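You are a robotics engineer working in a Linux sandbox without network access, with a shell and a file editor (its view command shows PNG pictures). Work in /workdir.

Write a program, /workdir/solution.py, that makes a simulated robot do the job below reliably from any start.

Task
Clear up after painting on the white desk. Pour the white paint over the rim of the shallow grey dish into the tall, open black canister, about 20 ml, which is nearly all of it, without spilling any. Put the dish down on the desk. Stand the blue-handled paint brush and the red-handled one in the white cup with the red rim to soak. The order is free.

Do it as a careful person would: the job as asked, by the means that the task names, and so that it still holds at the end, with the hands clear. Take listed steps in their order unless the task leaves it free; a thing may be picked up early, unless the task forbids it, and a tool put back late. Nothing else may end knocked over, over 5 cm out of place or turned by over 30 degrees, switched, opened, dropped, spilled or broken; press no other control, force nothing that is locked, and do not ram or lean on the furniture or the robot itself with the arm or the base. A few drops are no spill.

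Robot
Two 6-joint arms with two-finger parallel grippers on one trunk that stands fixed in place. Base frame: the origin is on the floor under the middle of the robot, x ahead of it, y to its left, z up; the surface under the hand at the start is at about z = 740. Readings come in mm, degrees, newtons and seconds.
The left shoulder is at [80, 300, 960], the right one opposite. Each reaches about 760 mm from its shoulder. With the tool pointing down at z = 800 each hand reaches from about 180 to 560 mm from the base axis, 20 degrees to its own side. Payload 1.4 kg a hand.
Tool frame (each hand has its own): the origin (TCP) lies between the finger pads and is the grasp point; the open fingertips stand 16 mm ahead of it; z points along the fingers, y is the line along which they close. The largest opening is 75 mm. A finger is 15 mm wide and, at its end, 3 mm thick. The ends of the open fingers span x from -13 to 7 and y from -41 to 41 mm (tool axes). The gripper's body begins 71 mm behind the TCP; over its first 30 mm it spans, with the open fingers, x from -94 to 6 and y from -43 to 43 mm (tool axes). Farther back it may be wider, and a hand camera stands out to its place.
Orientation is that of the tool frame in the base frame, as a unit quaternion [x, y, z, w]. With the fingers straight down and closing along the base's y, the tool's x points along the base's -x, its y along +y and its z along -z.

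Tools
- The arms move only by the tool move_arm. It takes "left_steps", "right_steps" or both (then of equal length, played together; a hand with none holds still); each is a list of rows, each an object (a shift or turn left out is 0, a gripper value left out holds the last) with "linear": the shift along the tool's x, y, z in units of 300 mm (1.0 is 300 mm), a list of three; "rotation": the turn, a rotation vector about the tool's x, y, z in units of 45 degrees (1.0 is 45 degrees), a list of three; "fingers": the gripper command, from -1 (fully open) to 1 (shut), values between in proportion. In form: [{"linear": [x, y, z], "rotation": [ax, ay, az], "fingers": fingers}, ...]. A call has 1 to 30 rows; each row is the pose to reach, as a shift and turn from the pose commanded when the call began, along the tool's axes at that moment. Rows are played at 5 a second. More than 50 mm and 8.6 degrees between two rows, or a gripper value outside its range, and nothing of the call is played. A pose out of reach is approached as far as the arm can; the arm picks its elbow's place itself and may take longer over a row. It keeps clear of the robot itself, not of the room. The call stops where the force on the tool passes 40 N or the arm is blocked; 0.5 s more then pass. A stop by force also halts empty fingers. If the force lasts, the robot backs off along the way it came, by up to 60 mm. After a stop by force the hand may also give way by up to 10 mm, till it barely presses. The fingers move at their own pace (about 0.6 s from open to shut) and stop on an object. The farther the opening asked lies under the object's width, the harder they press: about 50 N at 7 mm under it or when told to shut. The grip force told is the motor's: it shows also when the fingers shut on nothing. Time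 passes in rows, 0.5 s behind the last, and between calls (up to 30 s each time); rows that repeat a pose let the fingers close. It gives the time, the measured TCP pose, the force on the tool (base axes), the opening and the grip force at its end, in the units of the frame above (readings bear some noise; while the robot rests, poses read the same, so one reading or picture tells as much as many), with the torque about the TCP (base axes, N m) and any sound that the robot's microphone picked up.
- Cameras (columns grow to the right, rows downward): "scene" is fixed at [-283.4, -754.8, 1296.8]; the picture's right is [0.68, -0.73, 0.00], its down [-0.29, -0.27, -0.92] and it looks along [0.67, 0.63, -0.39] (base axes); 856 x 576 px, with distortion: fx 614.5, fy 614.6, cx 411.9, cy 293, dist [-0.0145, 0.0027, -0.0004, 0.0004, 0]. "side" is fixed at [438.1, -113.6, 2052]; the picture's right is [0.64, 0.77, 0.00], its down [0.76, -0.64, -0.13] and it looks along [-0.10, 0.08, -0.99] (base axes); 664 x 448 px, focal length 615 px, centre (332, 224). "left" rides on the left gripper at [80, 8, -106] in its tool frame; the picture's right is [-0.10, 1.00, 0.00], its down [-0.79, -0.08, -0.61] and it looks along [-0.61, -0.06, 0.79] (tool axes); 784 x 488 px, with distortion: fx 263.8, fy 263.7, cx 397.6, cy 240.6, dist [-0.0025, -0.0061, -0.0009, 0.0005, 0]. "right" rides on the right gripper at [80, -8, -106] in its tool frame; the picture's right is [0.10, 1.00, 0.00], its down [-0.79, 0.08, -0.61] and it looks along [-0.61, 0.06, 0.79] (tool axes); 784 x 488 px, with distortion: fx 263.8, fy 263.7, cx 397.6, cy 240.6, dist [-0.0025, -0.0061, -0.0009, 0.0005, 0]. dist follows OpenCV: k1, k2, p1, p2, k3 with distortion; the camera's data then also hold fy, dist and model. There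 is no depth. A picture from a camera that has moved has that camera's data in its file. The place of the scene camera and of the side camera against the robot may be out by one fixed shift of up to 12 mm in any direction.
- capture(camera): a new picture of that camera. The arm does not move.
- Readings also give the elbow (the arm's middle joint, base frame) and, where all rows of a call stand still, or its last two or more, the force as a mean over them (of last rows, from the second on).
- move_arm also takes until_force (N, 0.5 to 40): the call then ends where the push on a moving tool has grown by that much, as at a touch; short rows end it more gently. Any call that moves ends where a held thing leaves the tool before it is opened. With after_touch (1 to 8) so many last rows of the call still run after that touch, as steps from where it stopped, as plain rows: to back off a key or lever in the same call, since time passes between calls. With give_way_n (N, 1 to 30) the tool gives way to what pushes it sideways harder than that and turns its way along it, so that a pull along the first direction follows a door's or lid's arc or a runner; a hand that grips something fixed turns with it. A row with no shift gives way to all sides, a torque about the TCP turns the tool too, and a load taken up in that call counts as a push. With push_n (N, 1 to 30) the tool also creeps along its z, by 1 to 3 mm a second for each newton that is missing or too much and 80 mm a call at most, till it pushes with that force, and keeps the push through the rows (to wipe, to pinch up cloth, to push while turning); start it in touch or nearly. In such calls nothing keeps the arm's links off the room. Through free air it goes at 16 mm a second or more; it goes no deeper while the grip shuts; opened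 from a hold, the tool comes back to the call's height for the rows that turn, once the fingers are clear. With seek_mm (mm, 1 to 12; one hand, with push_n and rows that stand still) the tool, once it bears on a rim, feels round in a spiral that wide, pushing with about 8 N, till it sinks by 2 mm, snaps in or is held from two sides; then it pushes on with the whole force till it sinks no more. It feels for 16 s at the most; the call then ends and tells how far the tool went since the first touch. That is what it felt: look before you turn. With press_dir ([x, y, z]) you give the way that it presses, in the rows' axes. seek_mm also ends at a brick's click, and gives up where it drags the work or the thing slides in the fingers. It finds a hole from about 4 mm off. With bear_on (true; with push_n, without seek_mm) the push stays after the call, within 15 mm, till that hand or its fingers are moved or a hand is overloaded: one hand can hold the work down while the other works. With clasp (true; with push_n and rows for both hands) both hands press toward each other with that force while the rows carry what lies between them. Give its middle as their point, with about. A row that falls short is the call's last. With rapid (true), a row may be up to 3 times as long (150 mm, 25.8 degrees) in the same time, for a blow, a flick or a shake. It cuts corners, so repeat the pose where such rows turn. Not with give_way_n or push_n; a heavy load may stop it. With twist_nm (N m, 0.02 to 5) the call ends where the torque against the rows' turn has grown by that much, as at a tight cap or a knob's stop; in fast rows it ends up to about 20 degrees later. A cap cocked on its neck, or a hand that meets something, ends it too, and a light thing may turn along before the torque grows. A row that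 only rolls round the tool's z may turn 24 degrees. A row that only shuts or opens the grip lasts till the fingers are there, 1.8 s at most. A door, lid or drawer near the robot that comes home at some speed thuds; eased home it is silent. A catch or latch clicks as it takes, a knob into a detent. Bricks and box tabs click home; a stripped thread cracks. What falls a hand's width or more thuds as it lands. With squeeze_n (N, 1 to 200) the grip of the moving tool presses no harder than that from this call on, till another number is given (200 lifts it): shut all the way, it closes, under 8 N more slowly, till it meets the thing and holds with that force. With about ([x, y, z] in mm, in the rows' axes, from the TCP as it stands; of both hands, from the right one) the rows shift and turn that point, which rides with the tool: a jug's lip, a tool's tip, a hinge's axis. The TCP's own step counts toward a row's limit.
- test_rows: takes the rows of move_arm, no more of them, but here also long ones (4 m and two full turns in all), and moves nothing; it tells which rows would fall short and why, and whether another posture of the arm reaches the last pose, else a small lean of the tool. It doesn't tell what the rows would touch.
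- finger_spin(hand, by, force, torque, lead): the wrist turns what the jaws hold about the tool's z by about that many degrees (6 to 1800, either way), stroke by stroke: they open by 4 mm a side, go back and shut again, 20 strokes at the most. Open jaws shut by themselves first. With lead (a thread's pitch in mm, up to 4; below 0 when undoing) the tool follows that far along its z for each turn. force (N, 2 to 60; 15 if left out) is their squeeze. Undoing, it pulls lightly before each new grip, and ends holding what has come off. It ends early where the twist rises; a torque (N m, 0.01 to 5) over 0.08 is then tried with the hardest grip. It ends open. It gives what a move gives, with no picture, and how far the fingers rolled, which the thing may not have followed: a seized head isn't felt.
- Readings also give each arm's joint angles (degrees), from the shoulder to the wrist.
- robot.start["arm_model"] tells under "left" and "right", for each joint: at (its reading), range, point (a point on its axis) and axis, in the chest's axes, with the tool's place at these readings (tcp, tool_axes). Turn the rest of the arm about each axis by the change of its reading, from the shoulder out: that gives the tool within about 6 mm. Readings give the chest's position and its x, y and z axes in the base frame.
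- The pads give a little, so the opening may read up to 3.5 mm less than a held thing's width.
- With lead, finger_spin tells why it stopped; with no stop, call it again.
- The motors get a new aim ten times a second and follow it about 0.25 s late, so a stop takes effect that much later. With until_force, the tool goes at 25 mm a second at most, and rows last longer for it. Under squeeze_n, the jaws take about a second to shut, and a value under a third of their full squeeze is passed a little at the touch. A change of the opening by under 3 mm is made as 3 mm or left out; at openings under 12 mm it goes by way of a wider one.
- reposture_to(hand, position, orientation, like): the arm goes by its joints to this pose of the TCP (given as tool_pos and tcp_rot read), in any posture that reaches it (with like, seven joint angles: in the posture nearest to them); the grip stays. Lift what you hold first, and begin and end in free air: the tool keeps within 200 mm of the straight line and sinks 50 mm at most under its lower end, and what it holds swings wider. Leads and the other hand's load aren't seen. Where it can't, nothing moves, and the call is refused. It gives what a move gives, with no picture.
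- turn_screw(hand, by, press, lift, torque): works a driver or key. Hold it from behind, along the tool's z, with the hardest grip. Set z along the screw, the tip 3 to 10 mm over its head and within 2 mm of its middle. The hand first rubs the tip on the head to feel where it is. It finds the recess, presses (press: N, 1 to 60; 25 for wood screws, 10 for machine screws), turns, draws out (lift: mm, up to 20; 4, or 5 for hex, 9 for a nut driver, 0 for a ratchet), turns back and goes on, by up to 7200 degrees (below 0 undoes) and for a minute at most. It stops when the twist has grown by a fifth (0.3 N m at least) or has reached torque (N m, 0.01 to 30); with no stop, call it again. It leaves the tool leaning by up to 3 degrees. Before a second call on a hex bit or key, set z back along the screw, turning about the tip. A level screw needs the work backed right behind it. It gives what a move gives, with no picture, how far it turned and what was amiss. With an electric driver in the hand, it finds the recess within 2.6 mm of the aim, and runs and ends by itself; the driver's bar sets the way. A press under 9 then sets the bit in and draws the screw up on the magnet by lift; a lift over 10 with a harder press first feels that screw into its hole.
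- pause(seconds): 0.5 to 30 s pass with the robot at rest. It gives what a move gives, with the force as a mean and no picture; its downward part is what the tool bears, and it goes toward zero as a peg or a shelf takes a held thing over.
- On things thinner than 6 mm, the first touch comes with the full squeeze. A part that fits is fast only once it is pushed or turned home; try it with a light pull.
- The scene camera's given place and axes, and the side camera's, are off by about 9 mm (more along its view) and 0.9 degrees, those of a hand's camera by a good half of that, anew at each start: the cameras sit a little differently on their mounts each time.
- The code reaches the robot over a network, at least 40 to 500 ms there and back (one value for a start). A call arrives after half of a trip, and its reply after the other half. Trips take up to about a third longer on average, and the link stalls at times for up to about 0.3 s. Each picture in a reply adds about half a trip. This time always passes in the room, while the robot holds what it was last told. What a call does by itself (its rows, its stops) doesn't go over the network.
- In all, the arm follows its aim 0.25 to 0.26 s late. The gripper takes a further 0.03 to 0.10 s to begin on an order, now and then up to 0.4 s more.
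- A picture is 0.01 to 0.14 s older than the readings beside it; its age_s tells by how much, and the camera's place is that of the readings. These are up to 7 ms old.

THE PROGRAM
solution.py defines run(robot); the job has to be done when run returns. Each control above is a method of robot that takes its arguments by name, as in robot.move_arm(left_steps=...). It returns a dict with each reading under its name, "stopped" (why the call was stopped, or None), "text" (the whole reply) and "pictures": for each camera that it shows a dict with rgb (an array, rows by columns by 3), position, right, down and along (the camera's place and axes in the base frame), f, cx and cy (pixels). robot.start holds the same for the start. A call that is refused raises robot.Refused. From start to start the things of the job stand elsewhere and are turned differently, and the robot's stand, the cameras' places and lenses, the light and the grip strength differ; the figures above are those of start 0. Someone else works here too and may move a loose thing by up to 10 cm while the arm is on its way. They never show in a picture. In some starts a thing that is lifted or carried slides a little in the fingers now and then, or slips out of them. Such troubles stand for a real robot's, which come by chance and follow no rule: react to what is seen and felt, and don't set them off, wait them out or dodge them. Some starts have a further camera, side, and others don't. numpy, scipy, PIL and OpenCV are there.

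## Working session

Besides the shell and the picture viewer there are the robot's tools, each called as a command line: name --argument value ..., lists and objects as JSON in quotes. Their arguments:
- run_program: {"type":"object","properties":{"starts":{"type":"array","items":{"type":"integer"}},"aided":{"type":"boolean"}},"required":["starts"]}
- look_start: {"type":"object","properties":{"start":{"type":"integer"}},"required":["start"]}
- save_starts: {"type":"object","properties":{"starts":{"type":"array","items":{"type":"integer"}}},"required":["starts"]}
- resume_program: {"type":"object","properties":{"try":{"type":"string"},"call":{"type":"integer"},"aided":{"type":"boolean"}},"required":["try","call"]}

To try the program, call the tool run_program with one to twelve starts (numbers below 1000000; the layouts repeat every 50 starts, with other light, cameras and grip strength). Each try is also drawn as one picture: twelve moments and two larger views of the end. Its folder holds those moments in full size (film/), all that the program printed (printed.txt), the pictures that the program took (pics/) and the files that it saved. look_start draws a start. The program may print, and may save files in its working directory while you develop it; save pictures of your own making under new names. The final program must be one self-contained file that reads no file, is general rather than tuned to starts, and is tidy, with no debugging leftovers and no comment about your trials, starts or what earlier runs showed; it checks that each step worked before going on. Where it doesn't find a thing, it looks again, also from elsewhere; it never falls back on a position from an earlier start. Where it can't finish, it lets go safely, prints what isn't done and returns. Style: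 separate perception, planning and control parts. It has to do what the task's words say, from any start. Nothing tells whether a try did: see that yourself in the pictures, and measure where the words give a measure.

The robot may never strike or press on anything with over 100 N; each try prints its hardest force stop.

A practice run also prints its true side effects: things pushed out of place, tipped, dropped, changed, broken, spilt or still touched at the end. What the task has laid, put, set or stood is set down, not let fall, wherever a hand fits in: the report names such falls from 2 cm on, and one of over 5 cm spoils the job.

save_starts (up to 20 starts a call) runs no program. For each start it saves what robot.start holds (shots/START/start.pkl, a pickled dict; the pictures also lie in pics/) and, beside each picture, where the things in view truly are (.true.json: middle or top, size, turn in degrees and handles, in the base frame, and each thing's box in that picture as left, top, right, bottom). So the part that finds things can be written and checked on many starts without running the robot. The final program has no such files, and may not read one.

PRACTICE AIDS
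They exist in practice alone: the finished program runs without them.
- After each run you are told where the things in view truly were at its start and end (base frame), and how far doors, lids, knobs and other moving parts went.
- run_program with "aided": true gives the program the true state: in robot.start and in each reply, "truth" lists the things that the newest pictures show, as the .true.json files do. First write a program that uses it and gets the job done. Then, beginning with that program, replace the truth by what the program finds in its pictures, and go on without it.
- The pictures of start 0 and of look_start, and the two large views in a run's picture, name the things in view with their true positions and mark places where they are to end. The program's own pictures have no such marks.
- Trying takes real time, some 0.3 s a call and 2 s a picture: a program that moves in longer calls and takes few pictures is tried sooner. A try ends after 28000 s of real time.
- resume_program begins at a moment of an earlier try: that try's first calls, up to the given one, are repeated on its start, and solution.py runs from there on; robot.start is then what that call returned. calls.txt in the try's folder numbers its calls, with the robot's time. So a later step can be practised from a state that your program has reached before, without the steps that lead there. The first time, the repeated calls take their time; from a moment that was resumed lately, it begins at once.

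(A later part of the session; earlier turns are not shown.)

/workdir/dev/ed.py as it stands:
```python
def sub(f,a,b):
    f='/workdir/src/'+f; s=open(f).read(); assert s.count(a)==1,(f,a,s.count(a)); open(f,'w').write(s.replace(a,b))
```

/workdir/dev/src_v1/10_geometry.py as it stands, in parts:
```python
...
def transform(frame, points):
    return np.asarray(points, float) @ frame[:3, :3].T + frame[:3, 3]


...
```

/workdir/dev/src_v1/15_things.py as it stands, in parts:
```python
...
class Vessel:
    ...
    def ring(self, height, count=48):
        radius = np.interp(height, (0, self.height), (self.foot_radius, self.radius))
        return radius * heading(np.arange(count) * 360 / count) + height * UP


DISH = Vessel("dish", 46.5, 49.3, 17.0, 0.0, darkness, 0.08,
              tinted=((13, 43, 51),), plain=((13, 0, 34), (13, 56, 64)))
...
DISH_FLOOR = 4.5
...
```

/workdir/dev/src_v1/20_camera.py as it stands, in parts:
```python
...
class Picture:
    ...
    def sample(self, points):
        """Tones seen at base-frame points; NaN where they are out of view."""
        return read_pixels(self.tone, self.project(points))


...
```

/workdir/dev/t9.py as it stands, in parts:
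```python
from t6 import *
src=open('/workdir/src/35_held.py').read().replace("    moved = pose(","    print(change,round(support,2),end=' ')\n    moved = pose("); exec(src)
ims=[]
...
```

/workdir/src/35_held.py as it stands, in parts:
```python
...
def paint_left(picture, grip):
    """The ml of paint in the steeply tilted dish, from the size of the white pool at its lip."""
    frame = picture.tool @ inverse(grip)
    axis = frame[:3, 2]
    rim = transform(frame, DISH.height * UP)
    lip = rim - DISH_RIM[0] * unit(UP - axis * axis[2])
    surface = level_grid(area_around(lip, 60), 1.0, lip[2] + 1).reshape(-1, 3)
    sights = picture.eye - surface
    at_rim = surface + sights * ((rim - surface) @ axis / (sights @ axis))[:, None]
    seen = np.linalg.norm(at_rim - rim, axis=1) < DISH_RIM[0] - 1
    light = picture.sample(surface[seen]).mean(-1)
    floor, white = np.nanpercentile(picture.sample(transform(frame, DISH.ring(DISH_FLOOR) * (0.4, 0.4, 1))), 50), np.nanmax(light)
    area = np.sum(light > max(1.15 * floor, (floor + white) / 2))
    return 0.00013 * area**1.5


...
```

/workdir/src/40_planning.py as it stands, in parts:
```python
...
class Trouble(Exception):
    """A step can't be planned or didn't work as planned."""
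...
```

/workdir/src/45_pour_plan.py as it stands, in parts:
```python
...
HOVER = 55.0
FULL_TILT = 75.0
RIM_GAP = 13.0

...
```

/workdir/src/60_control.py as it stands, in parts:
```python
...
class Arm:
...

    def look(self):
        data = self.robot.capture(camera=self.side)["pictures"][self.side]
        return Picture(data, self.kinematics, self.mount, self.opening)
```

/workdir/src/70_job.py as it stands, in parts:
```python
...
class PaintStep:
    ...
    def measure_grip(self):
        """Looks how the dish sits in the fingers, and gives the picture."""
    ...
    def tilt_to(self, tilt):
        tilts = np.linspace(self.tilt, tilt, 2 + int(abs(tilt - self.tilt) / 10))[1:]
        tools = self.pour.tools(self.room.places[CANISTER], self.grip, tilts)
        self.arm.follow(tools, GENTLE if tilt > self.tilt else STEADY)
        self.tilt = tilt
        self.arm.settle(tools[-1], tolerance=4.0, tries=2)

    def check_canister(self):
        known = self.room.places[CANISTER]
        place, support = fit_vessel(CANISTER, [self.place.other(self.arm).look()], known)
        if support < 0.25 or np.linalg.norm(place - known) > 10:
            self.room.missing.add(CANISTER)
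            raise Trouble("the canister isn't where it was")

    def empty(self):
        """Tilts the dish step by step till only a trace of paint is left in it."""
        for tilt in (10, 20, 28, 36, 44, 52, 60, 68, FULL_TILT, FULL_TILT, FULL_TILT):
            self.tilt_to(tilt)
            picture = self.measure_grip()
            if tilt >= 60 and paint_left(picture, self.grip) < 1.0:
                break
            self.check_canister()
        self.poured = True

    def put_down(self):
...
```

run_program --starts '[0,2,8,11,13,15]'

```text
start 0: the program crashed; ended at 175 s after 100 calls; force stops 0; side effects: grey dish tipped; spilled 3 ml, and the words allow no drop; grey dish is still touched; something was spilt; picture: runs/020_start0/film.png
truly, at the start (base frame, mm): mixing dish middle [469.0, 10.0, 748.0], turned 83.0 degrees; canister middle [492.0, 192.0, 820.0], turned -5.0 degrees; white hobby desk top [460.0, 0.0, 740.0], turned -180.0 degrees; paint brush middle [401.0, -219.0, 743.0], turned 180.0 degrees; rinsing cup middle [605.0, -23.0, 783.0], turned -111.0 degrees; paint brush middle [481.0, -239.0, 743.0], turned -180.0 degrees; canister lid middle [380.0, 270.0, 751.0], turned -180.0 degrees; paper sheet middle [400.0, 458.0, 862.0], its own corners [[581.0, 475.0, 862.0], [324.0, 623.0, 861.0], [219.0, 441.0, 859.0], [476.0, 294.0, 851.0]], 100% lying open; shoe box lid middle [454.0, 474.0, 861.0], turned to -0.0 degrees (shut 0.0, open 125.0); bag clip middle [537.0, -390.0, 749.0], turned 165.0 degrees; shoe box middle [454.0, 474.0, 799.0], turned -180.0 degrees; bag clip jaw middle [535.0, -402.0, 749.0], turned to -0.0 degrees (shut 0.0, open 32.0); soda bottle middle [495.0, -515.0, 852.0], turned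 -165.0 degrees; lid middle [495.0, -515.0, 959.0], turned -165.0 degrees; glue cap middle [606.0, -150.0, 928.0], turned -162.0 degrees; paper note middle [614.0, -337.0, 741.0], its own corners [[657.0, -292.0, 740.0], [558.0, -309.0, 740.0], [571.0, -383.0, 740.0], [670.0, -365.0, 740.0]], 100% lying open
truly, at the end (base frame, mm): mixing dish middle [455.0, 28.0, 857.0], turned 140.0 degrees; canister middle [492.0, 192.0, 820.0], turned -5.0 degrees; white hobby desk top [460.0, 0.0, 740.0], turned -180.0 degrees; paint brush middle [401.0, -219.0, 743.0], turned 180.0 degrees; rinsing cup middle [605.0, -23.0, 783.0], turned -111.0 degrees; paint brush middle [481.0, -239.0, 743.0], turned -180.0 degrees; glue cap middle [606.0, -150.0, 928.0], turned -162.0 degrees; lid middle [495.0, -515.0, 959.0], turned -165.0 degrees; glue bottle middle [606.0, -150.0, 826.0], turned -162.0 degrees; canister lid middle [380.0, 270.0, 751.0], turned -180.0 degrees; soda bottle middle [495.0, -515.0, 852.0], turned -165.0 degrees; bag clip middle [537.0, -390.0, 749.0], turned 165.0 degrees; bag clip jaw middle [535.0, -402.0, 749.0], turned to -0.0 degrees (shut 0.0, open 32.0); paper note middle [614.0, -337.0, 741.0], its own corners [[657.0, -292.0, 740.0], [558.0, -309.0, 740.0], [571.0, -383.0, 740.0], [670.0, -365.0, 740.0]], 100% lying open; model tower middle [620.0, -450.0, 759.0], turned -180.0 degrees; paint brush middle [805.0, -51.0, 747.0], turned 179.0 degrees
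truly, parts that move: shoe box lid turns from 0 (shut) to 125 (open) degrees: -0 at the start, -0 to -0 on the way, -0 at the end; bag clip jaw turns from 0 (shut) to 32 (open) degrees: -0 at the start, -0 to -0 on the way, -0 at the end; printer power switch turns from 0 (shut) to 44 (open) degrees: -0 at the start, -0 to -0 on the way, -0 at the end
[88] [(36, 36, np.float64(0.9)), (44, 44, np.float64(0.1)), np.float64(0.1)]
Traceback (most recent call last):
  File "solution.py", line 1905, in run
    _run(_Recorder(robot)); _print('calls',_S['n'],'t',_S['t'],'cpu',round(_time.process_time()))
    ~~~~^^^^^^^^^^^^^^^^^^
  File "solution.py", line 1827, in run
    arm.follow(step.pour.tools(spot, step.grip, np.arange(10, 81, 10)), STEADY); robot.pause(seconds=12); step.measure_grip()
    ~~~~~~~~~~^^^^^^^^^^^^^^^^^^^^^^^^^^^^^^^^^^^^^^^^^^^^^^^^^^^^^^^^^^^^^^^^^
  File "solution.py", line 1280, in follow
    raise Trouble(f"the {self.side} arm was stopped ({stopped})")
<run_path>.Trouble: the left arm was stopped (row 16 (row 16: joint 4 at its end (1 is at the shoulder); short by 4.0 mm and 2.0 degrees))

start 2: the program crashed; ended at 176 s after 95 calls; force stops 0; side effects: grey dish tipped; spilled 2 ml, and the words allow no drop; grey dish is still touched; something was spilt; picture: runs/020_start2/film.png
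truly, at the start (base frame, mm): mixing dish middle [446.0, 36.0, 748.0], turned 157.0 degrees; canister middle [640.0, 215.0, 820.0], turned -43.0 degrees; white hobby desk top [510.0, 0.0, 740.0], turned -180.0 degrees; paint brush middle [451.0, -219.0, 743.0], turned 180.0 degrees; rinsing cup middle [574.0, -48.0, 783.0], turned -74.0 degrees; paint brush middle [531.0, -239.0, 743.0], turned -180.0 degrees; canister lid middle [430.0, 270.0, 751.0], turned -180.0 degrees; paper sheet middle [450.0, 458.0, 862.0], its own corners [[631.0, 475.0, 862.0], [374.0, 623.0, 861.0], [269.0, 441.0, 859.0], [526.0, 294.0, 851.0]], 100% lying open; shoe box lid middle [504.0, 474.0, 861.0], turned to -0.0 degrees (shut 0.0, open 125.0); shoe box middle [504.0, 474.0, 799.0], turned -180.0 degrees; bag clip middle [587.0, -390.0, 749.0], turned 165.0 degrees; bag clip jaw middle [585.0, -402.0, 749.0], turned to -0.0 degrees (shut 0.0, open 32.0); soda bottle middle [545.0, -515.0, 852.0], turned -165.0 degrees; lid middle [545.0, -515.0, 959.0], turned -165.0 degrees; glue cap middle [656.0, -150.0, 928.0], turned -162.0 degrees; paper note middle [664.0, -337.0, 741.0], its own corners [[707.0, -292.0, 740.0], [608.0, -309.0, 740.0], [621.0, -383.0, 740.0], [720.0, -365.0, 740.0]], 100% lying open
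truly, at the end (base frame, mm): mixing dish middle [446.0, 41.0, 862.0], turned 177.0 degrees; canister middle [640.0, 215.0, 820.0], turned -43.0 degrees; white hobby desk top [510.0, 0.0, 740.0], turned -180.0 degrees; paint brush middle [451.0, -219.0, 743.0], turned 180.0 degrees; rinsing cup middle [574.0, -48.0, 783.0], turned -74.0 degrees; paint brush middle [531.0, -239.0, 743.0], turned -180.0 degrees; canister lid middle [430.0, 270.0, 751.0], turned -180.0 degrees; lid middle [545.0, -515.0, 959.0], turned -165.0 degrees; glue cap middle [656.0, -150.0, 928.0], turned -162.0 degrees; glue bottle middle [656.0, -150.0, 826.0], turned -162.0 degrees; soda bottle middle [545.0, -515.0, 852.0], turned -165.0 degrees; bag clip middle [587.0, -390.0, 749.0], turned 165.0 degrees; bag clip jaw middle [585.0, -402.0, 749.0], turned to -0.0 degrees (shut 0.0, open 32.0); paper sheet middle [450.0, 458.0, 862.0], its own corners [[631.0, 475.0, 862.0], [374.0, 623.0, 861.0], [269.0, 441.0, 859.0], [526.0, 294.0, 851.0]], 100% lying open; paper note middle [664.0, -337.0, 741.0], its own corners [[707.0, -292.0, 740.0], [608.0, -309.0, 740.0], [621.0, -383.0, 740.0], [720.0, -365.0, 740.0]], 100% lying open; model tower middle [670.0, -450.0, 759.0], turned -180.0 degrees
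truly, parts that move: shoe box lid turns from 0 (shut) to 125 (open) degrees: -0 at the start, -0 to -0 on the way, -0 at the end; bag clip jaw turns from 0 (shut) to 32 (open) degrees: -0 at the start, -0 to -0 on the way, -0 at the end; printer nozzle heat knob turns from 0 (shut) to 280 (open) degrees: 0 at the start, 0 to 0 on the way, 0 at the end
[83] [(36, 36, np.float64(1.9)), (44, 44, np.float64(0.9)), np.float64(0.8)]
Traceback (most recent call last):
  File "solution.py", line 1905, in run
    _run(_Recorder(robot)); _print('calls',_S['n'],'t',_S['t'],'cpu',round(_time.process_time()))
    ~~~~^^^^^^^^^^^^^^^^^^
  File "solution.py", line 1827, in run
    arm.follow(step.pour.tools(spot, step.grip, np.arange(10, 81, 10)), STEADY); robot.pause(seconds=12); step.measure_grip()
    ~~~~~~~~~~^^^^^^^^^^^^^^^^^^^^^^^^^^^^^^^^^^^^^^^^^^^^^^^^^^^^^^^^^^^^^^^^^
  File "solution.py", line 1280, in follow
    raise Trouble(f"the {self.side} arm was stopped ({stopped})")
<run_path>.Trouble: the left arm was stopped (row 14 (row 14: joint 4 at its end (1 is at the shoulder); short by 4.0 mm and 2.0 degrees))

start 8: the program ran to its end; ended at 186 s after 92 calls; force stops 0; side effects: grey dish tipped; spilled 4 ml or g; spilled 4 ml, and the words allow no drop; grey dish is still touched; something was spilt; picture: runs/020_start8/film.png
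truly, at the start (base frame, mm): mixing dish middle [489.0, 18.0, 748.0], turned -27.0 degrees; canister middle [654.0, 222.0, 820.0], turned -162.0 degrees; white hobby desk top [510.0, 0.0, 740.0], turned -180.0 degrees; paint brush middle [451.0, -219.0, 743.0], turned 180.0 degrees; rinsing cup middle [623.0, 60.0, 783.0], turned -21.0 degrees; paint brush middle [531.0, -239.0, 743.0], turned -180.0 degrees; canister lid middle [430.0, 270.0, 751.0], turned -180.0 degrees; paper sheet middle [450.0, 458.0, 862.0], its own corners [[631.0, 475.0, 862.0], [374.0, 623.0, 861.0], [269.0, 441.0, 859.0], [526.0, 294.0, 851.0]], 100% lying open; shoe box lid middle [504.0, 474.0, 861.0], turned to -0.0 degrees (shut 0.0, open 125.0); shoe box middle [504.0, 474.0, 799.0], turned -180.0 degrees; bag clip middle [587.0, -390.0, 749.0], turned 165.0 degrees; bag clip jaw middle [585.0, -402.0, 749.0], turned to -0.0 degrees (shut 0.0, open 32.0); soda bottle middle [545.0, -515.0, 852.0], turned -165.0 degrees; lid middle [545.0, -515.0, 959.0], turned -165.0 degrees; glue cap middle [656.0, -150.0, 928.0], turned -162.0 degrees; paper note middle [664.0, -337.0, 741.0], its own corners [[707.0, -292.0, 740.0], [608.0, -309.0, 740.0], [621.0, -383.0, 740.0], [720.0, -365.0, 740.0]], 100% lying open
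truly, at the end (base frame, mm): mixing dish middle [486.0, 21.0, 868.0], turned -18.0 degrees; canister middle [654.0, 222.0, 820.0], turned -162.0 degrees; white hobby desk top [510.0, 0.0, 740.0], turned -180.0 degrees; paint brush middle [451.0, -219.0, 743.0], turned 180.0 degrees; rinsing cup middle [623.0, 60.0, 783.0], turned -21.0 degrees; paint brush middle [531.0, -239.0, 743.0], turned -180.0 degrees; glue cap middle [656.0, -150.0, 928.0], turned -162.0 degrees; lid middle [545.0, -515.0, 959.0], turned -165.0 degrees; glue bottle middle [656.0, -150.0, 826.0], turned -162.0 degrees; canister lid middle [430.0, 270.0, 751.0], turned -180.0 degrees; soda bottle middle [545.0, -515.0, 852.0], turned -165.0 degrees; bag clip jaw middle [585.0, -402.0, 749.0], turned to -0.0 degrees (shut 0.0, open 32.0); bag clip middle [587.0, -390.0, 749.0], turned 165.0 degrees; paper note middle [664.0, -337.0, 741.0], its own corners [[707.0, -292.0, 740.0], [608.0, -309.0, 740.0], [621.0, -383.0, 740.0], [720.0, -365.0, 740.0]], 100% lying open; paint brush middle [855.0, -51.0, 747.0], turned 179.0 degrees; paper sheet middle [450.0, 458.0, 862.0], its own corners [[631.0, 475.0, 862.0], [374.0, 623.0, 861.0], [269.0, 441.0, 859.0], [526.0, 294.0, 851.0]], 100% lying open
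truly, parts that move: shoe box lid turns from 0 (shut) to 125 (open) degrees: -0 at the start, -0 to -0 on the way, -0 at the end; bag clip jaw turns from 0 (shut) to 32 (open) degrees: -0 at the start, -0 to -0 on the way, -0 at the end; printer nozzle heat knob turns from 0 (shut) to 280 (open) degrees: 0 at the start, 0 to 0 on the way, 0 at the end
[78] [(36, 36, np.float64(4.7)), (44, 43, np.float64(2.8)), np.float64(2.2)]
calls 92 t 185.9 cpu 25

start 11: the program crashed; ended at 174 s after 94 calls; force stops 0; side effects: grey dish tipped; spilled 2 ml, and the words allow no drop; grey dish is still touched; picture: runs/020_start11/film.png
truly, at the start (base frame, mm): mixing dish middle [465.0, 150.0, 748.0], turned -148.0 degrees; canister middle [642.0, 270.0, 820.0], turned -51.0 degrees; white hobby desk top [510.0, 50.0, 740.0], turned -180.0 degrees; paint brush middle [451.0, -169.0, 743.0], turned 180.0 degrees; rinsing cup middle [608.0, 29.0, 783.0], turned -8.0 degrees; paint brush middle [531.0, -189.0, 743.0], turned -180.0 degrees; canister lid middle [430.0, 320.0, 751.0], turned -180.0 degrees; paper sheet middle [450.0, 508.0, 862.0], its own corners [[631.0, 525.0, 862.0], [374.0, 673.0, 861.0], [269.0, 491.0, 859.0], [526.0, 344.0, 851.0]], 100% lying open; soda bottle middle [545.0, -465.0, 852.0], turned -165.0 degrees; lid middle [545.0, -465.0, 959.0], turned -165.0 degrees; bag clip middle [587.0, -340.0, 749.0], turned 165.0 degrees; bag clip jaw middle [585.0, -352.0, 749.0], turned to -0.0 degrees (shut 0.0, open 32.0); shoe box lid middle [504.0, 524.0, 861.0], turned to -0.0 degrees (shut 0.0, open 125.0); shoe box middle [504.0, 524.0, 799.0], turned -180.0 degrees; paper note middle [664.0, -287.0, 741.0],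 its own corners [[707.0, -242.0, 740.0], [608.0, -259.0, 740.0], [621.0, -333.0, 740.0], [720.0, -315.0, 740.0]], 100% lying open; model tower middle [670.0, -400.0, 759.0], turned -180.0 degrees
truly, at the end (base frame, mm): mixing dish middle [467.0, 150.0, 861.0], turned -157.0 degrees; canister middle [642.0, 270.0, 820.0], turned -51.0 degrees; white hobby desk top [510.0, 50.0, 740.0], turned -180.0 degrees; paint brush middle [451.0, -169.0, 743.0], turned 180.0 degrees; rinsing cup middle [608.0, 29.0, 783.0], turned -8.0 degrees; paint brush middle [531.0, -189.0, 743.0], turned -180.0 degrees; canister lid middle [430.0, 320.0, 751.0], turned -180.0 degrees; lid middle [545.0, -465.0, 959.0], turned -165.0 degrees; soda bottle middle [545.0, -465.0, 852.0], turned -165.0 degrees; glue cap middle [656.0, -100.0, 928.0], turned -162.0 degrees; glue bottle middle [656.0, -100.0, 826.0], turned -162.0 degrees; bag clip jaw middle [585.0, -352.0, 749.0], turned to -0.0 degrees (shut 0.0, open 32.0); bag clip middle [587.0, -340.0, 749.0], turned 165.0 degrees; paper sheet middle [450.0, 508.0, 862.0], its own corners [[631.0, 525.0, 862.0], [374.0, 673.0, 861.0], [269.0, 491.0, 859.0], [526.0, 344.0, 851.0]], 100% lying open; shoe box lid middle [504.0, 524.0, 861.0], turned to -0.0 degrees (shut 0.0, open 125.0); shoe box middle [504.0, 524.0, 799.0], turned -180.0 degrees
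truly, parts that move: bag clip jaw turns from 0 (shut) to 32 (open) degrees: -0 at the start, -0 to -0 on the way, -0 at the end; shoe box lid turns from 0 (shut) to 125 (open) degrees: -0 at the start, -0 to -0 on the way, -0 at the end; printer nozzle heat knob turns from 0 (shut) to 280 (open) degrees: 0 at the start, 0 to 0 on the way, 0 at the end; printer power switch turns from 0 (shut) to 44 (open) degrees: -0 at the start, -0 to -0 on the way, -0 at the end
[82] [(36, 34, np.float64(3.2)), (44, 43, np.float64(0.7)), (50, 49, np.float64(0.7)), np.float64(0.8)]
Traceback (most recent call last):
  File "solution.py", line 1905, in run
    _run(_Recorder(robot)); _print('calls',_S['n'],'t',_S['t'],'cpu',round(_time.process_time()))
    ~~~~^^^^^^^^^^^^^^^^^^
  File "solution.py", line 1827, in run
    arm.follow(step.pour.tools(spot, step.grip, np.arange(10, 81, 10)), STEADY); robot.pause(seconds=12); step.measure_grip()
    ~~~~~~~~~~^^^^^^^^^^^^^^^^^^^^^^^^^^^^^^^^^^^^^^^^^^^^^^^^^^^^^^^^^^^^^^^^^
  File "solution.py", line 1280, in follow
    raise Trouble(f"the {self.side} arm was stopped ({stopped})")
<run_path>.Trouble: the left arm was stopped (row 17 (row 17: joint 4 at its end (1 is at the shoulder); short by 5.0 mm and 2.0 degrees))

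start 13: the program ran to its end; ended at 217 s after 103 calls; force stops 0; side effects: grey dish tipped; spilled 2 ml, and the words allow no drop; grey dish is still touched; something was spilt; picture: runs/020_start13/film.png
truly, at the start (base frame, mm): mixing dish middle [531.0, -38.0, 748.0], turned -105.0 degrees; canister middle [558.0, 150.0, 820.0], turned -110.0 degrees; white hobby desk top [510.0, 0.0, 740.0], turned -180.0 degrees; paint brush middle [451.0, -219.0, 743.0], turned 180.0 degrees; rinsing cup middle [651.0, 13.0, 783.0], turned 106.0 degrees; paint brush middle [531.0, -239.0, 743.0], turned -180.0 degrees; canister lid middle [430.0, 270.0, 751.0], turned -180.0 degrees; paper sheet middle [450.0, 458.0, 862.0], its own corners [[631.0, 475.0, 862.0], [374.0, 623.0, 861.0], [269.0, 441.0, 859.0], [526.0, 294.0, 851.0]], 100% lying open; shoe box lid middle [504.0, 474.0, 861.0], turned to -0.0 degrees (shut 0.0, open 125.0); shoe box middle [504.0, 474.0, 799.0], turned -180.0 degrees; bag clip middle [587.0, -390.0, 749.0], turned 165.0 degrees; bag clip jaw middle [585.0, -402.0, 749.0], turned to -0.0 degrees (shut 0.0, open 32.0); soda bottle middle [545.0, -515.0, 852.0], turned -165.0 degrees; lid middle [545.0, -515.0, 959.0], turned -165.0 degrees; glue cap middle [656.0, -150.0, 928.0], turned -162.0 degrees; glue bottle middle [656.0, -150.0, 826.0], turned -162.0 degrees
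truly, at the end (base frame, mm): mixing dish middle [529.0, -37.0, 867.0], turned -29.0 degrees; canister middle [558.0, 150.0, 820.0], turned -110.0 degrees; white hobby desk top [510.0, 0.0, 740.0], turned -180.0 degrees; paint brush middle [451.0, -219.0, 743.0], turned 180.0 degrees; rinsing cup middle [651.0, 13.0, 783.0], turned 106.0 degrees; paint brush middle [531.0, -239.0, 743.0], turned -180.0 degrees; glue cap middle [656.0, -150.0, 928.0], turned -162.0 degrees; glue bottle middle [656.0, -150.0, 826.0], turned -162.0 degrees; lid middle [545.0, -515.0, 959.0], turned -165.0 degrees; soda bottle middle [545.0, -515.0, 852.0], turned -165.0 degrees; canister lid middle [430.0, 270.0, 751.0], turned -180.0 degrees; bag clip jaw middle [585.0, -402.0, 749.0], turned to -0.0 degrees (shut 0.0, open 32.0); bag clip middle [587.0, -390.0, 749.0], turned 165.0 degrees; paint brush middle [855.0, -51.0, 747.0], turned 179.0 degrees; paper note middle [664.0, -337.0, 741.0], its own corners [[707.0, -292.0, 740.0], [608.0, -309.0, 740.0], [621.0, -383.0, 740.0], [720.0, -365.0, 740.0]], 100% lying open; filler bottle middle [814.0, -263.0, 767.0], turned -62.0 degrees
truly, parts that move: shoe box lid turns from 0 (shut) to 125 (open) degrees: -0 at the start, -0 to -0 on the way, -0 at the end; bag clip jaw turns from 0 (shut) to 32 (open) degrees: -0 at the start, -0 to -0 on the way, -0 at the end; printer nozzle heat knob turns from 0 (shut) to 280 (open) degrees: 0 at the start, 0 to 0 on the way, 0 at the end
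[91] [(36, 36, np.float64(3.5)), (44, 43, np.float64(2.3)), (50, 50, np.float64(1.3)), (56, 56, np.float64(1.5)), np.float64(1.6)]
calls 103 t 216.1 cpu 27

start 15: the program ran to its end; ended at 190 s after 98 calls; force stops 0; side effects: grey dish tipped; spilled 2 ml, and the words allow no drop; grey dish is still touched; picture: runs/020_start15/film.png
truly, at the start (base frame, mm): mixing dish middle [462.0, 140.0, 748.0], turned -5.0 degrees; canister middle [627.0, 264.0, 820.0], turned 31.0 degrees; white hobby desk top [510.0, 50.0, 740.0], turned -180.0 degrees; paint brush middle [451.0, -169.0, 743.0], turned 180.0 degrees; rinsing cup middle [583.0, 30.0, 783.0], turned -104.0 degrees; paint brush middle [531.0, -189.0, 743.0], turned -180.0 degrees; canister lid middle [430.0, 320.0, 751.0], turned -180.0 degrees; paper sheet middle [450.0, 508.0, 862.0], its own corners [[631.0, 525.0, 862.0], [374.0, 673.0, 861.0], [269.0, 491.0, 859.0], [526.0, 344.0, 851.0]], 100% lying open; soda bottle middle [545.0, -465.0, 852.0], turned -165.0 degrees; lid middle [545.0, -465.0, 959.0], turned -165.0 degrees; bag clip middle [587.0, -340.0, 749.0], turned 165.0 degrees; bag clip jaw middle [585.0, -352.0, 749.0], turned to -0.0 degrees (shut 0.0, open 32.0); shoe box lid middle [504.0, 524.0, 861.0], turned to -0.0 degrees (shut 0.0, open 125.0); shoe box middle [504.0, 524.0, 799.0], turned -180.0 degrees; paper note middle [664.0, -287.0, 741.0], its own corners [[707.0, -242.0, 740.0], [608.0, -259.0, 740.0], [621.0, -333.0, 740.0], [720.0, -315.0, 740.0]], 100% lying open; model tower middle [670.0, -400.0, 759.0], turned -180.0 degrees
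truly, at the end (base frame, mm): mixing dish middle [458.0, 143.0, 868.0], turned 4.0 degrees; canister middle [627.0, 264.0, 820.0], turned 31.0 degrees; white hobby desk top [510.0, 50.0, 740.0], turned -180.0 degrees; paint brush middle [451.0, -169.0, 743.0], turned 180.0 degrees; rinsing cup middle [583.0, 30.0, 783.0], turned -104.0 degrees; paint brush middle [531.0, -189.0, 743.0], turned -180.0 degrees; canister lid middle [430.0, 320.0, 751.0], turned -180.0 degrees; lid middle [545.0, -465.0, 959.0], turned -165.0 degrees; soda bottle middle [545.0, -465.0, 852.0], turned -165.0 degrees; glue cap middle [656.0, -100.0, 928.0], turned -162.0 degrees; glue bottle middle [656.0, -100.0, 826.0], turned -162.0 degrees; bag clip jaw middle [585.0, -352.0, 749.0], turned to -0.0 degrees (shut 0.0, open 32.0); paper sheet middle [450.0, 508.0, 862.0], its own corners [[631.0, 525.0, 862.0], [374.0, 673.0, 861.0], [269.0, 491.0, 859.0], [526.0, 344.0, 851.0]], 100% lying open; bag clip middle [587.0, -340.0, 749.0], turned 165.0 degrees; shoe box lid middle [504.0, 524.0, 861.0], turned to -0.0 degrees (shut 0.0, open 125.0); shoe box middle [504.0, 524.0, 799.0], turned -180.0 degrees
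truly, parts that move: bag clip jaw turns from 0 (shut) to 32 (open) degrees: -0 at the start, -0 to -0 on the way, -0 at the end; shoe box lid turns from 0 (shut) to 125 (open) degrees: -0 at the start, -0 to -0 on the way, -0 at the end; printer nozzle heat knob turns from 0 (shut) to 280 (open) degrees: 0 at the start, 0 to 0 on the way, 0 at the end; printer power switch turns from 0 (shut) to 44 (open) degrees: -0 at the start, -0 to -0 on the way, -0 at the end
[85] [(36, 36, np.float64(4.8)), (44, 44, np.float64(2.5)), (50, 49, np.float64(1.4)), np.float64(1.5)]
calls 98 t 189.7 cpu 27
```

```bash
cd /workdir/dev; python3 - <<'E'
from ed import sub
sub('70_job.py','''        """Tilts the dish step by step till only a trace of paint is left in it."""
        for tilt in (10, 20, 28, 36, 44, 52, 60, 68, FULL_TILT, FULL_TILT, FULL_TILT):
            self.tilt_to(tilt)
            picture = self.measure_grip()
            if tilt >= 60 and paint_left(picture, self.grip) < 1.0:
                break
            self.check_canister()
        self.poured = True
''','''        """Tilts the dish step by step till nearly all of the paint has run out."""
        for tilt in (10, 20, 28, 36, 44):
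            self.tilt_to(tilt)
            self.measure_grip()
            self.check_canister()
        for tilt in (POURING_TILT, FULL_TILT, FULL_TILT):
            self.tilt_to(tilt)
            self.arm.rest(3.0)
            self.poured = paint_left(self.measure_grip(), self.grip) < 3.5
            if self.poured:
                return
            self.check_canister()
        raise Trouble("the paint doesn't run out of the dish")
''')
sub('45_pour_plan.py','FULL_TILT = 75.0\n','POURING_TILT = 51.0                         # at this tilt the dish keeps about 2 ml\nFULL_TILT = 60.0\n')
sub('60_control.py','''    def look(self):''','''    def rest(self, seconds):
        self.reading = self.robot.pause(seconds=seconds)

    def look(self):''')
sub('35_held.py','''    floor, white = np.nanpercentile(picture.sample(transform(frame, DISH.ring(DISH_FLOOR) * (0.4, 0.4, 1))), 50), np.nanmax(light)
    area = np.sum(light > max(1.15 * floor, (floor + white) / 2))
''','''    floor = np.nanmedian(picture.sample(transform(frame, DISH.ring(DISH_FLOOR) * (0.4, 0.4, 1))))
    area = np.sum(light > max(1.15 * floor, (floor + np.nanmax(light)) / 2))
''')
E
cd ..; dev/build.sh; cat src/47_brush_plan.py src/40_planning.py
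```

```text
1898 solution.py
# ======================================================================================
# Planning: the brushes
# ======================================================================================

BRUSH_OPENING = 26.0
RELEASE_OPENING = 44.0
BRUSH_PINCH = np.array([1.0, 0.0, 12.0])    # where the handle's axis passes between the pads
BRUSH_LEAN = 4.0
GRIP_DISTANCE = 120.0                       # from the tip of the bristles
HELD_DIRECTION = turn(LEFT, -BRUSH_LEAN) @ FORWARD
HELD_BRUSH = Brush(BRUSH_PINCH + GRIP_DISTANCE * HELD_DIRECTION, HELD_DIRECTION)    # in the tool frame
CUP_SURROUNDINGS = np.vstack([CUP.ring(CUP.height + 3, 6), CUP.ring(140, 4) * (1.8, 1.8, 1)])


def hovering(kinematics, tool, lift):
    """A pose over a pinch, drawn back a little to where the arm reaches more easily."""
    return shifted(tool, lift * UP - lift**2 / 200 * heading(bearing(tool[..., :3, 3] - kinematics.base)))


def plan_brush_pick(space, brush):
    """The best tool pose to pinch a lying brush, and its merit.

    To gain reach the tool may bank a little, or stand askew: the closing pads then turn the brush.
    """
    choices = list(itertools.product(range(-30, 31, 6), range(-22, 23, 2)))
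    matrices = [attitude(bearing(-brush.direction) + skew, -BRUSH_LEAN, bank) for skew, bank in choices]
    tools = np.array([pose(matrix, brush.at(GRIP_DISTANCE) - matrix @ BRUSH_PINCH) for matrix in matrices])
    freedom = space.freedom([hovering(space.kinematics, tools, lift) for lift in (8, 35, 70)]).min(0)
    merit = np.minimum(freedom, 12) - [(skew / 9) ** 2 + (bank / 3.5) ** 2 for skew, bank in choices]
    merit[freedom < 3] -= 100
    return tools[merit.argmax()], merit.max()


@dataclass
class Dip:
    """A way to stand a brush in the cup: how it is to lean, and whence the hand comes."""

    tilt: float
    towards: float
    aside: float
    yaw: float

    @property
    def direction(self):
        return -turn(heading(self.towards + 90), self.tilt) @ UP

    def tips(self, cup):
        """The way of the bristles: over the cup, in its mouth, half way down and on its floor."""
        run = (CUP.height - CUP_FLOOR) * np.tan(np.radians(self.tilt))
        aside = self.aside * heading(self.towards + 90)
        floor = cup + aside + (4 - run / 2) * heading(self.towards) + (CUP_FLOOR + 2) * UP
        mouth = cup + aside + (2 + run / 4) * heading(self.towards) + CUP.height * UP
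        return np.array([mouth + 25 * UP, mouth, (mouth + floor) / 2, floor])

    def tools(self, cup, held):
        def axes(direction, ahead):
            across = unit(np.cross(ahead, direction))
            return np.column_stack([direction, across, np.cross(direction, across)])

        matrix = axes(self.direction, heading(self.yaw)) @ axes(held.direction, UP).T
        return np.array([pose(matrix, tip - matrix @ held.tip) for tip in self.tips(cup)])

    def wall_gap(self):
        """The least room between the brush and the cup's wall."""
        run = (CUP.height - CUP_FLOOR) * np.tan(np.radians(self.tilt))
        return CUP.foot_radius - 2 - BRUSH_RADIUS - np.hypot(run / 2 - 4, self.aside)


def retreat(tool):
    """The way of the opened hand from a brush that it has stood in the cup."""
    back = -unit(tool[:3, 2] * (1, 1, 0.5))
    return np.array([shifted(tool, 30 * back), shifted(tool, 65 * back), shifted(tool, 80 * back + 50 * UP)])


def plan_dip(kinematics, room, held):
    """The best way to stand the held brush in the cup, and its merit.

    The first brush is leaned away from the hand, to leave room for the next.
    """
    cup, first = room.places[CUP], not room.standing
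    ahead = bearing(cup - kinematics.base)
    dips = [Dip(tilt, ahead + towards, aside, ahead + yaw) for tilt in (8, 14, 20, 26) for towards in range(0, 360, 30)
            for aside in (-8, 0, 8) for yaw in range(-60, 61, 20)]
    tools = np.array([dip.tools(cup, held) for dip in dips])
    reached = kinematics.margin(tools).min(1) > 1
    if not reached.any():
        return None, -np.inf
    dips, tools = list(itertools.compress(dips, reached)), tools[reached]
    leaving = np.array([[way[-1], *retreat(way[-1])] for way in tools])
    freedom = np.minimum(Space(kinematics, room, 6.0).freedom(tools).min(1),
                         Space(kinematics, room, RELEASE_OPENING).freedom(leaving).min(1))
    shafts = brush_spheres(held)[:, :3] @ np.swapaxes(tools[..., :3, :3], 2, 3) + tools[..., None, :3, 3]
    others = np.vstack([NO_SPHERES] + [brush_spheres(brush) for brush in room.in_cup()])
    beside = gaps_to_spheres(spheres_at(shafts, 3.0), others).min((1, 2))
    merit = np.minimum(freedom, 16) + np.minimum(beside, 6) + [
        min(dip.wall_gap(), 12) - abs(dip.yaw - ahead) / 30 - abs(dip.tilt - 20) / 4
        + 4 * first * np.cos(np.radians(dip.towards - dip.yaw)) for dip in dips]
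    merit[freedom < 2] -= 100
    return dips[merit.argmax()], merit.max()


# ======================================================================================
# Planning: free space, routes and viewpoints
# ======================================================================================

class Trouble(Exception):
    """A step can't be planned or didn't work as planned."""


NO_SPHERES = np.zeros((0, 4))
ARM_GAP = 45.0
CRUISE = DESK + 200.0


def spheres_at(points, radius):
    return np.concatenate([points, np.full(points.shape[:-1] + (1,), radius)], -1)


def brush_spheres(brush, start=0.0):
    return spheres_at(brush.at(np.arange(start, BRUSH_LENGTH + 1, 7.0)), 5.0)


def gaps_to_posts(spheres, posts):
    """Distance of each sphere from the nearest upright post (x, y, radius, top)."""
    aside = np.hypot(spheres[..., None, 0] - posts[:, 0], spheres[..., None, 1] - posts[:, 1]) - posts[:, 2]
    above = spheres[..., None, 2] - posts[:, 3]
    gaps = np.where((aside > 0) & (above > 0), np.hypot(aside, above), np.maximum(aside, above))
    return gaps.min(-1, initial=1e3) - spheres[..., 3]


def gaps_to_spheres(spheres, others):
    squares = (dot(spheres[..., :3], spheres[..., :3])[..., None] + dot(others[:, :3], others[:, :3])
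               - 2 * spheres[..., :3] @ others[:, :3].T)
    return (np.sqrt(np.maximum(squares, 0)) - others[:, 3]).min(-1, initial=1e3) - spheres[..., 3]


def arm_spheres(kinematics, tools, opening, load=NO_SPHERES):
    """For each tool pose: spheres round the load, the hand, the wrist and the arm's links."""
    local = np.vstack([load, hand_spheres(opening)])
    hand = local[:, :3] @ np.swapaxes(tools[:, :3, :3], 1, 2) + tools[:, None, :3, 3]
    angles = kinematics.solve(tools)[0]
    shoulder, elbow, knuckle, wrist = np.moveaxis(kinematics.forward(angles)[1], 1, 0)
    motor = wrist + 55 * np.cross(unit(wrist - knuckle), np.cross(UP, heading(angles[:, 0])))
    links = [wrist, motor] + [a + share * (b - a) for a, b in ((knuckle, elbow), (elbow, shoulder))
                              for share in (0.0, 0.2, 0.4, 0.6, 0.8)]
    radii = np.r_[local[:, 3], np.full(len(links), 40.0)]
    centres = np.concatenate([hand, np.stack(links, 1)], 1)
    return np.concatenate([centres, np.broadcast_to(radii[:, None], (len(tools), len(radii), 1))], 2)


class Room:
    """Where the things on the desk were last seen."""

    def __init__(self):
        self.clutter = np.zeros((0, 4))
        self.places = {}        # of the vessels
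        self.missing = set()    # vessels that no longer show in their places
        self.lying = {}         # brushes on the desk, by name
        self.standing = {}      # brushes in the cup, by name, as seen from the cup's foot

    def posts(self, without=()):
        rows = [(*place[:2], vessel.radius, DESK + vessel.height)
                for vessel, place in self.places.items() if vessel not in without]
        return np.vstack([self.clutter, *rows])

    def in_cup(self):
        return [Brush(brush.tip + self.places[CUP], brush.direction) for brush in self.standing.values()]


class Space:
    """The room as one arm meets it with a given opening and load, beside the other arm."""

    def __init__(self, kinematics, room, opening, load=NO_SPHERES, without=(), other_arm=NO_SPHERES):
        self.kinematics, self.opening, self.load, self.other_arm = kinematics, opening, load, other_arm
        self.posts = room.posts(without)
        self.brushes = np.vstack([NO_SPHERES] + [brush_spheres(brush, 80.0) for brush in room.in_cup()])

    def freedom(self, tools):
        """At each tool pose, the mm left to the nearest thing, to the other arm or to a limit."""
        tools = np.array(tools)
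        result = 2 * self.kinematics.margin(tools.reshape(-1, 4, 4))
        within = result > -20
        spheres = arm_spheres(self.kinematics, tools.reshape(-1, 4, 4)[within], self.opening, self.load)
        body = spheres[:, len(self.load) + 2:]
        result[within] = np.min([result[within],
                                 gaps_to_posts(spheres, self.posts).min(1),
                                 gaps_to_spheres(spheres, self.brushes).min(1),
                                 gaps_to_spheres(spheres, self.other_arm).min(1) - ARM_GAP,
                                 (body[..., 2] - body[..., 3]).min(1) - DESK], 0)
        return result.reshape(tools.shape[:-2])

    def swing(self, start, goal):
        """Poses along the way on which all joints turn evenly."""
        first, last = self.kinematics.solve(np.array([start, goal]))[0]
        shares = np.linspace(0, 1, 2 + int(np.abs(last - first).max() / 2.5))
        path = self.kinematics.forward(first + shares[:, None] * (last - first))[0]
        return np.array([start, *path[1:-1], goal])

    def route(self, start, goal, level=False):
        """A free path: up, across and down. With `level` the tool crosses on a straight line.

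        Long ways lead at the cruising height if they can, over all that may be moved about.
        """
        def lifted(tool, height, draw):
            back = -draw * heading(bearing(tool[:3, 3] - self.kinematics.base))
            return shifted(tool, max(height - tool[2, 3], 0) * (UP + back))

        ends = self.freedom([start, goal])
        best, best_spare = None, -12.0
        heights = min(start[2, 3], goal[2, 3]) + np.arange(0, 330, 35)
        if np.hypot(*(goal - start)[:2, 3]) > 40:
            heights = sorted(heights, key=lambda height: max(height - CRUISE, 2 * (CRUISE - height)))
        for height, draw in itertools.product(heights, (0.0, 0.5, 1.2)):
            a, b = (lifted(end, height, draw) for end in (start, goal))
            across = densify([a, b]) if level else self.swing(a, b)
            path = np.concatenate([densify([start, a])[:-1], across, densify([b, goal])[1:]])
            needed = np.min([np.full(len(path), 22.0)] + [
                room + 0.15 * np.linalg.norm(path[:, :3, 3] - end[:3, 3], axis=1)
                for room, end in zip(ends, (start, goal))], 0)
            limits = 2 * self.kinematics.margin(path)
            freedom = self.freedom(path)
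            spare = np.where(freedom >= limits, freedom - np.minimum(needed, 3), freedom - needed).min()
            if spare > -2:
                return path
            if spare > best_spare and freedom.min() > min(4, *ends):
                best, best_spare = path, spare
        if best is None:
            raise Trouble("there is no free way for the arm")
        return best


def plan_views(space, sample, targets, liking):
    """Tool poses from which the hand's camera sees the target points, the best first.

    `sample` is any picture of that camera at the present opening; `liking` rates eye points.
    """
    outward = np.sign(space.kinematics.base[1])
    turns = [attitude(-outward * yaw, lean) for yaw in range(-30, 101, 26) for lean in (5, 25, 45, 65)]
    spots = corners(range(280, 581, 60), outward * np.arange(-80, 401, 60), (900, 955, 1010, 1065))
    tools = np.array([pose(matrix, spot) for matrix in turns for spot in spots])
    tools = tools[space.kinematics.margin(tools) > 8]
    eyes = (tools @ sample.mount)[:, :3, 3]
    local = (targets - tools[:, None, :3, 3]) @ tools[:, :3, :3]
    open_view = cv2.erode(np.float32(~sample.hidden), np.ones((31, 31)), borderValue=0)
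    visible = read_pixels(open_view, sample.project(transform(sample.tool, local))) > 0.5
    sights = eyes - targets.mean(0)
    rating = liking(eyes) - np.abs(np.linalg.norm(sights, axis=1) - 240) / 100 - 6 * np.abs(unit(sights)[:, 2] - 0.55)
    chosen = np.argsort(-8 * visible.mean(1) - rating)[:500]
    chosen = chosen[space.freedom(tools[chosen]) > 25][:120]
    rays = spheres_at(targets[:, None] + np.linspace(0.1, 0.9, 12)[:, None]
                      * (eyes[chosen, None, None] - targets[:, None]), 0.0)
    clear = np.minimum(gaps_to_posts(rays, space.posts), gaps_to_spheres(rays, space.other_arm)).min(2) > 0
    return tools[chosen[np.argsort(-8 * (visible[chosen] & clear).mean(1) - rating[chosen])]]
```

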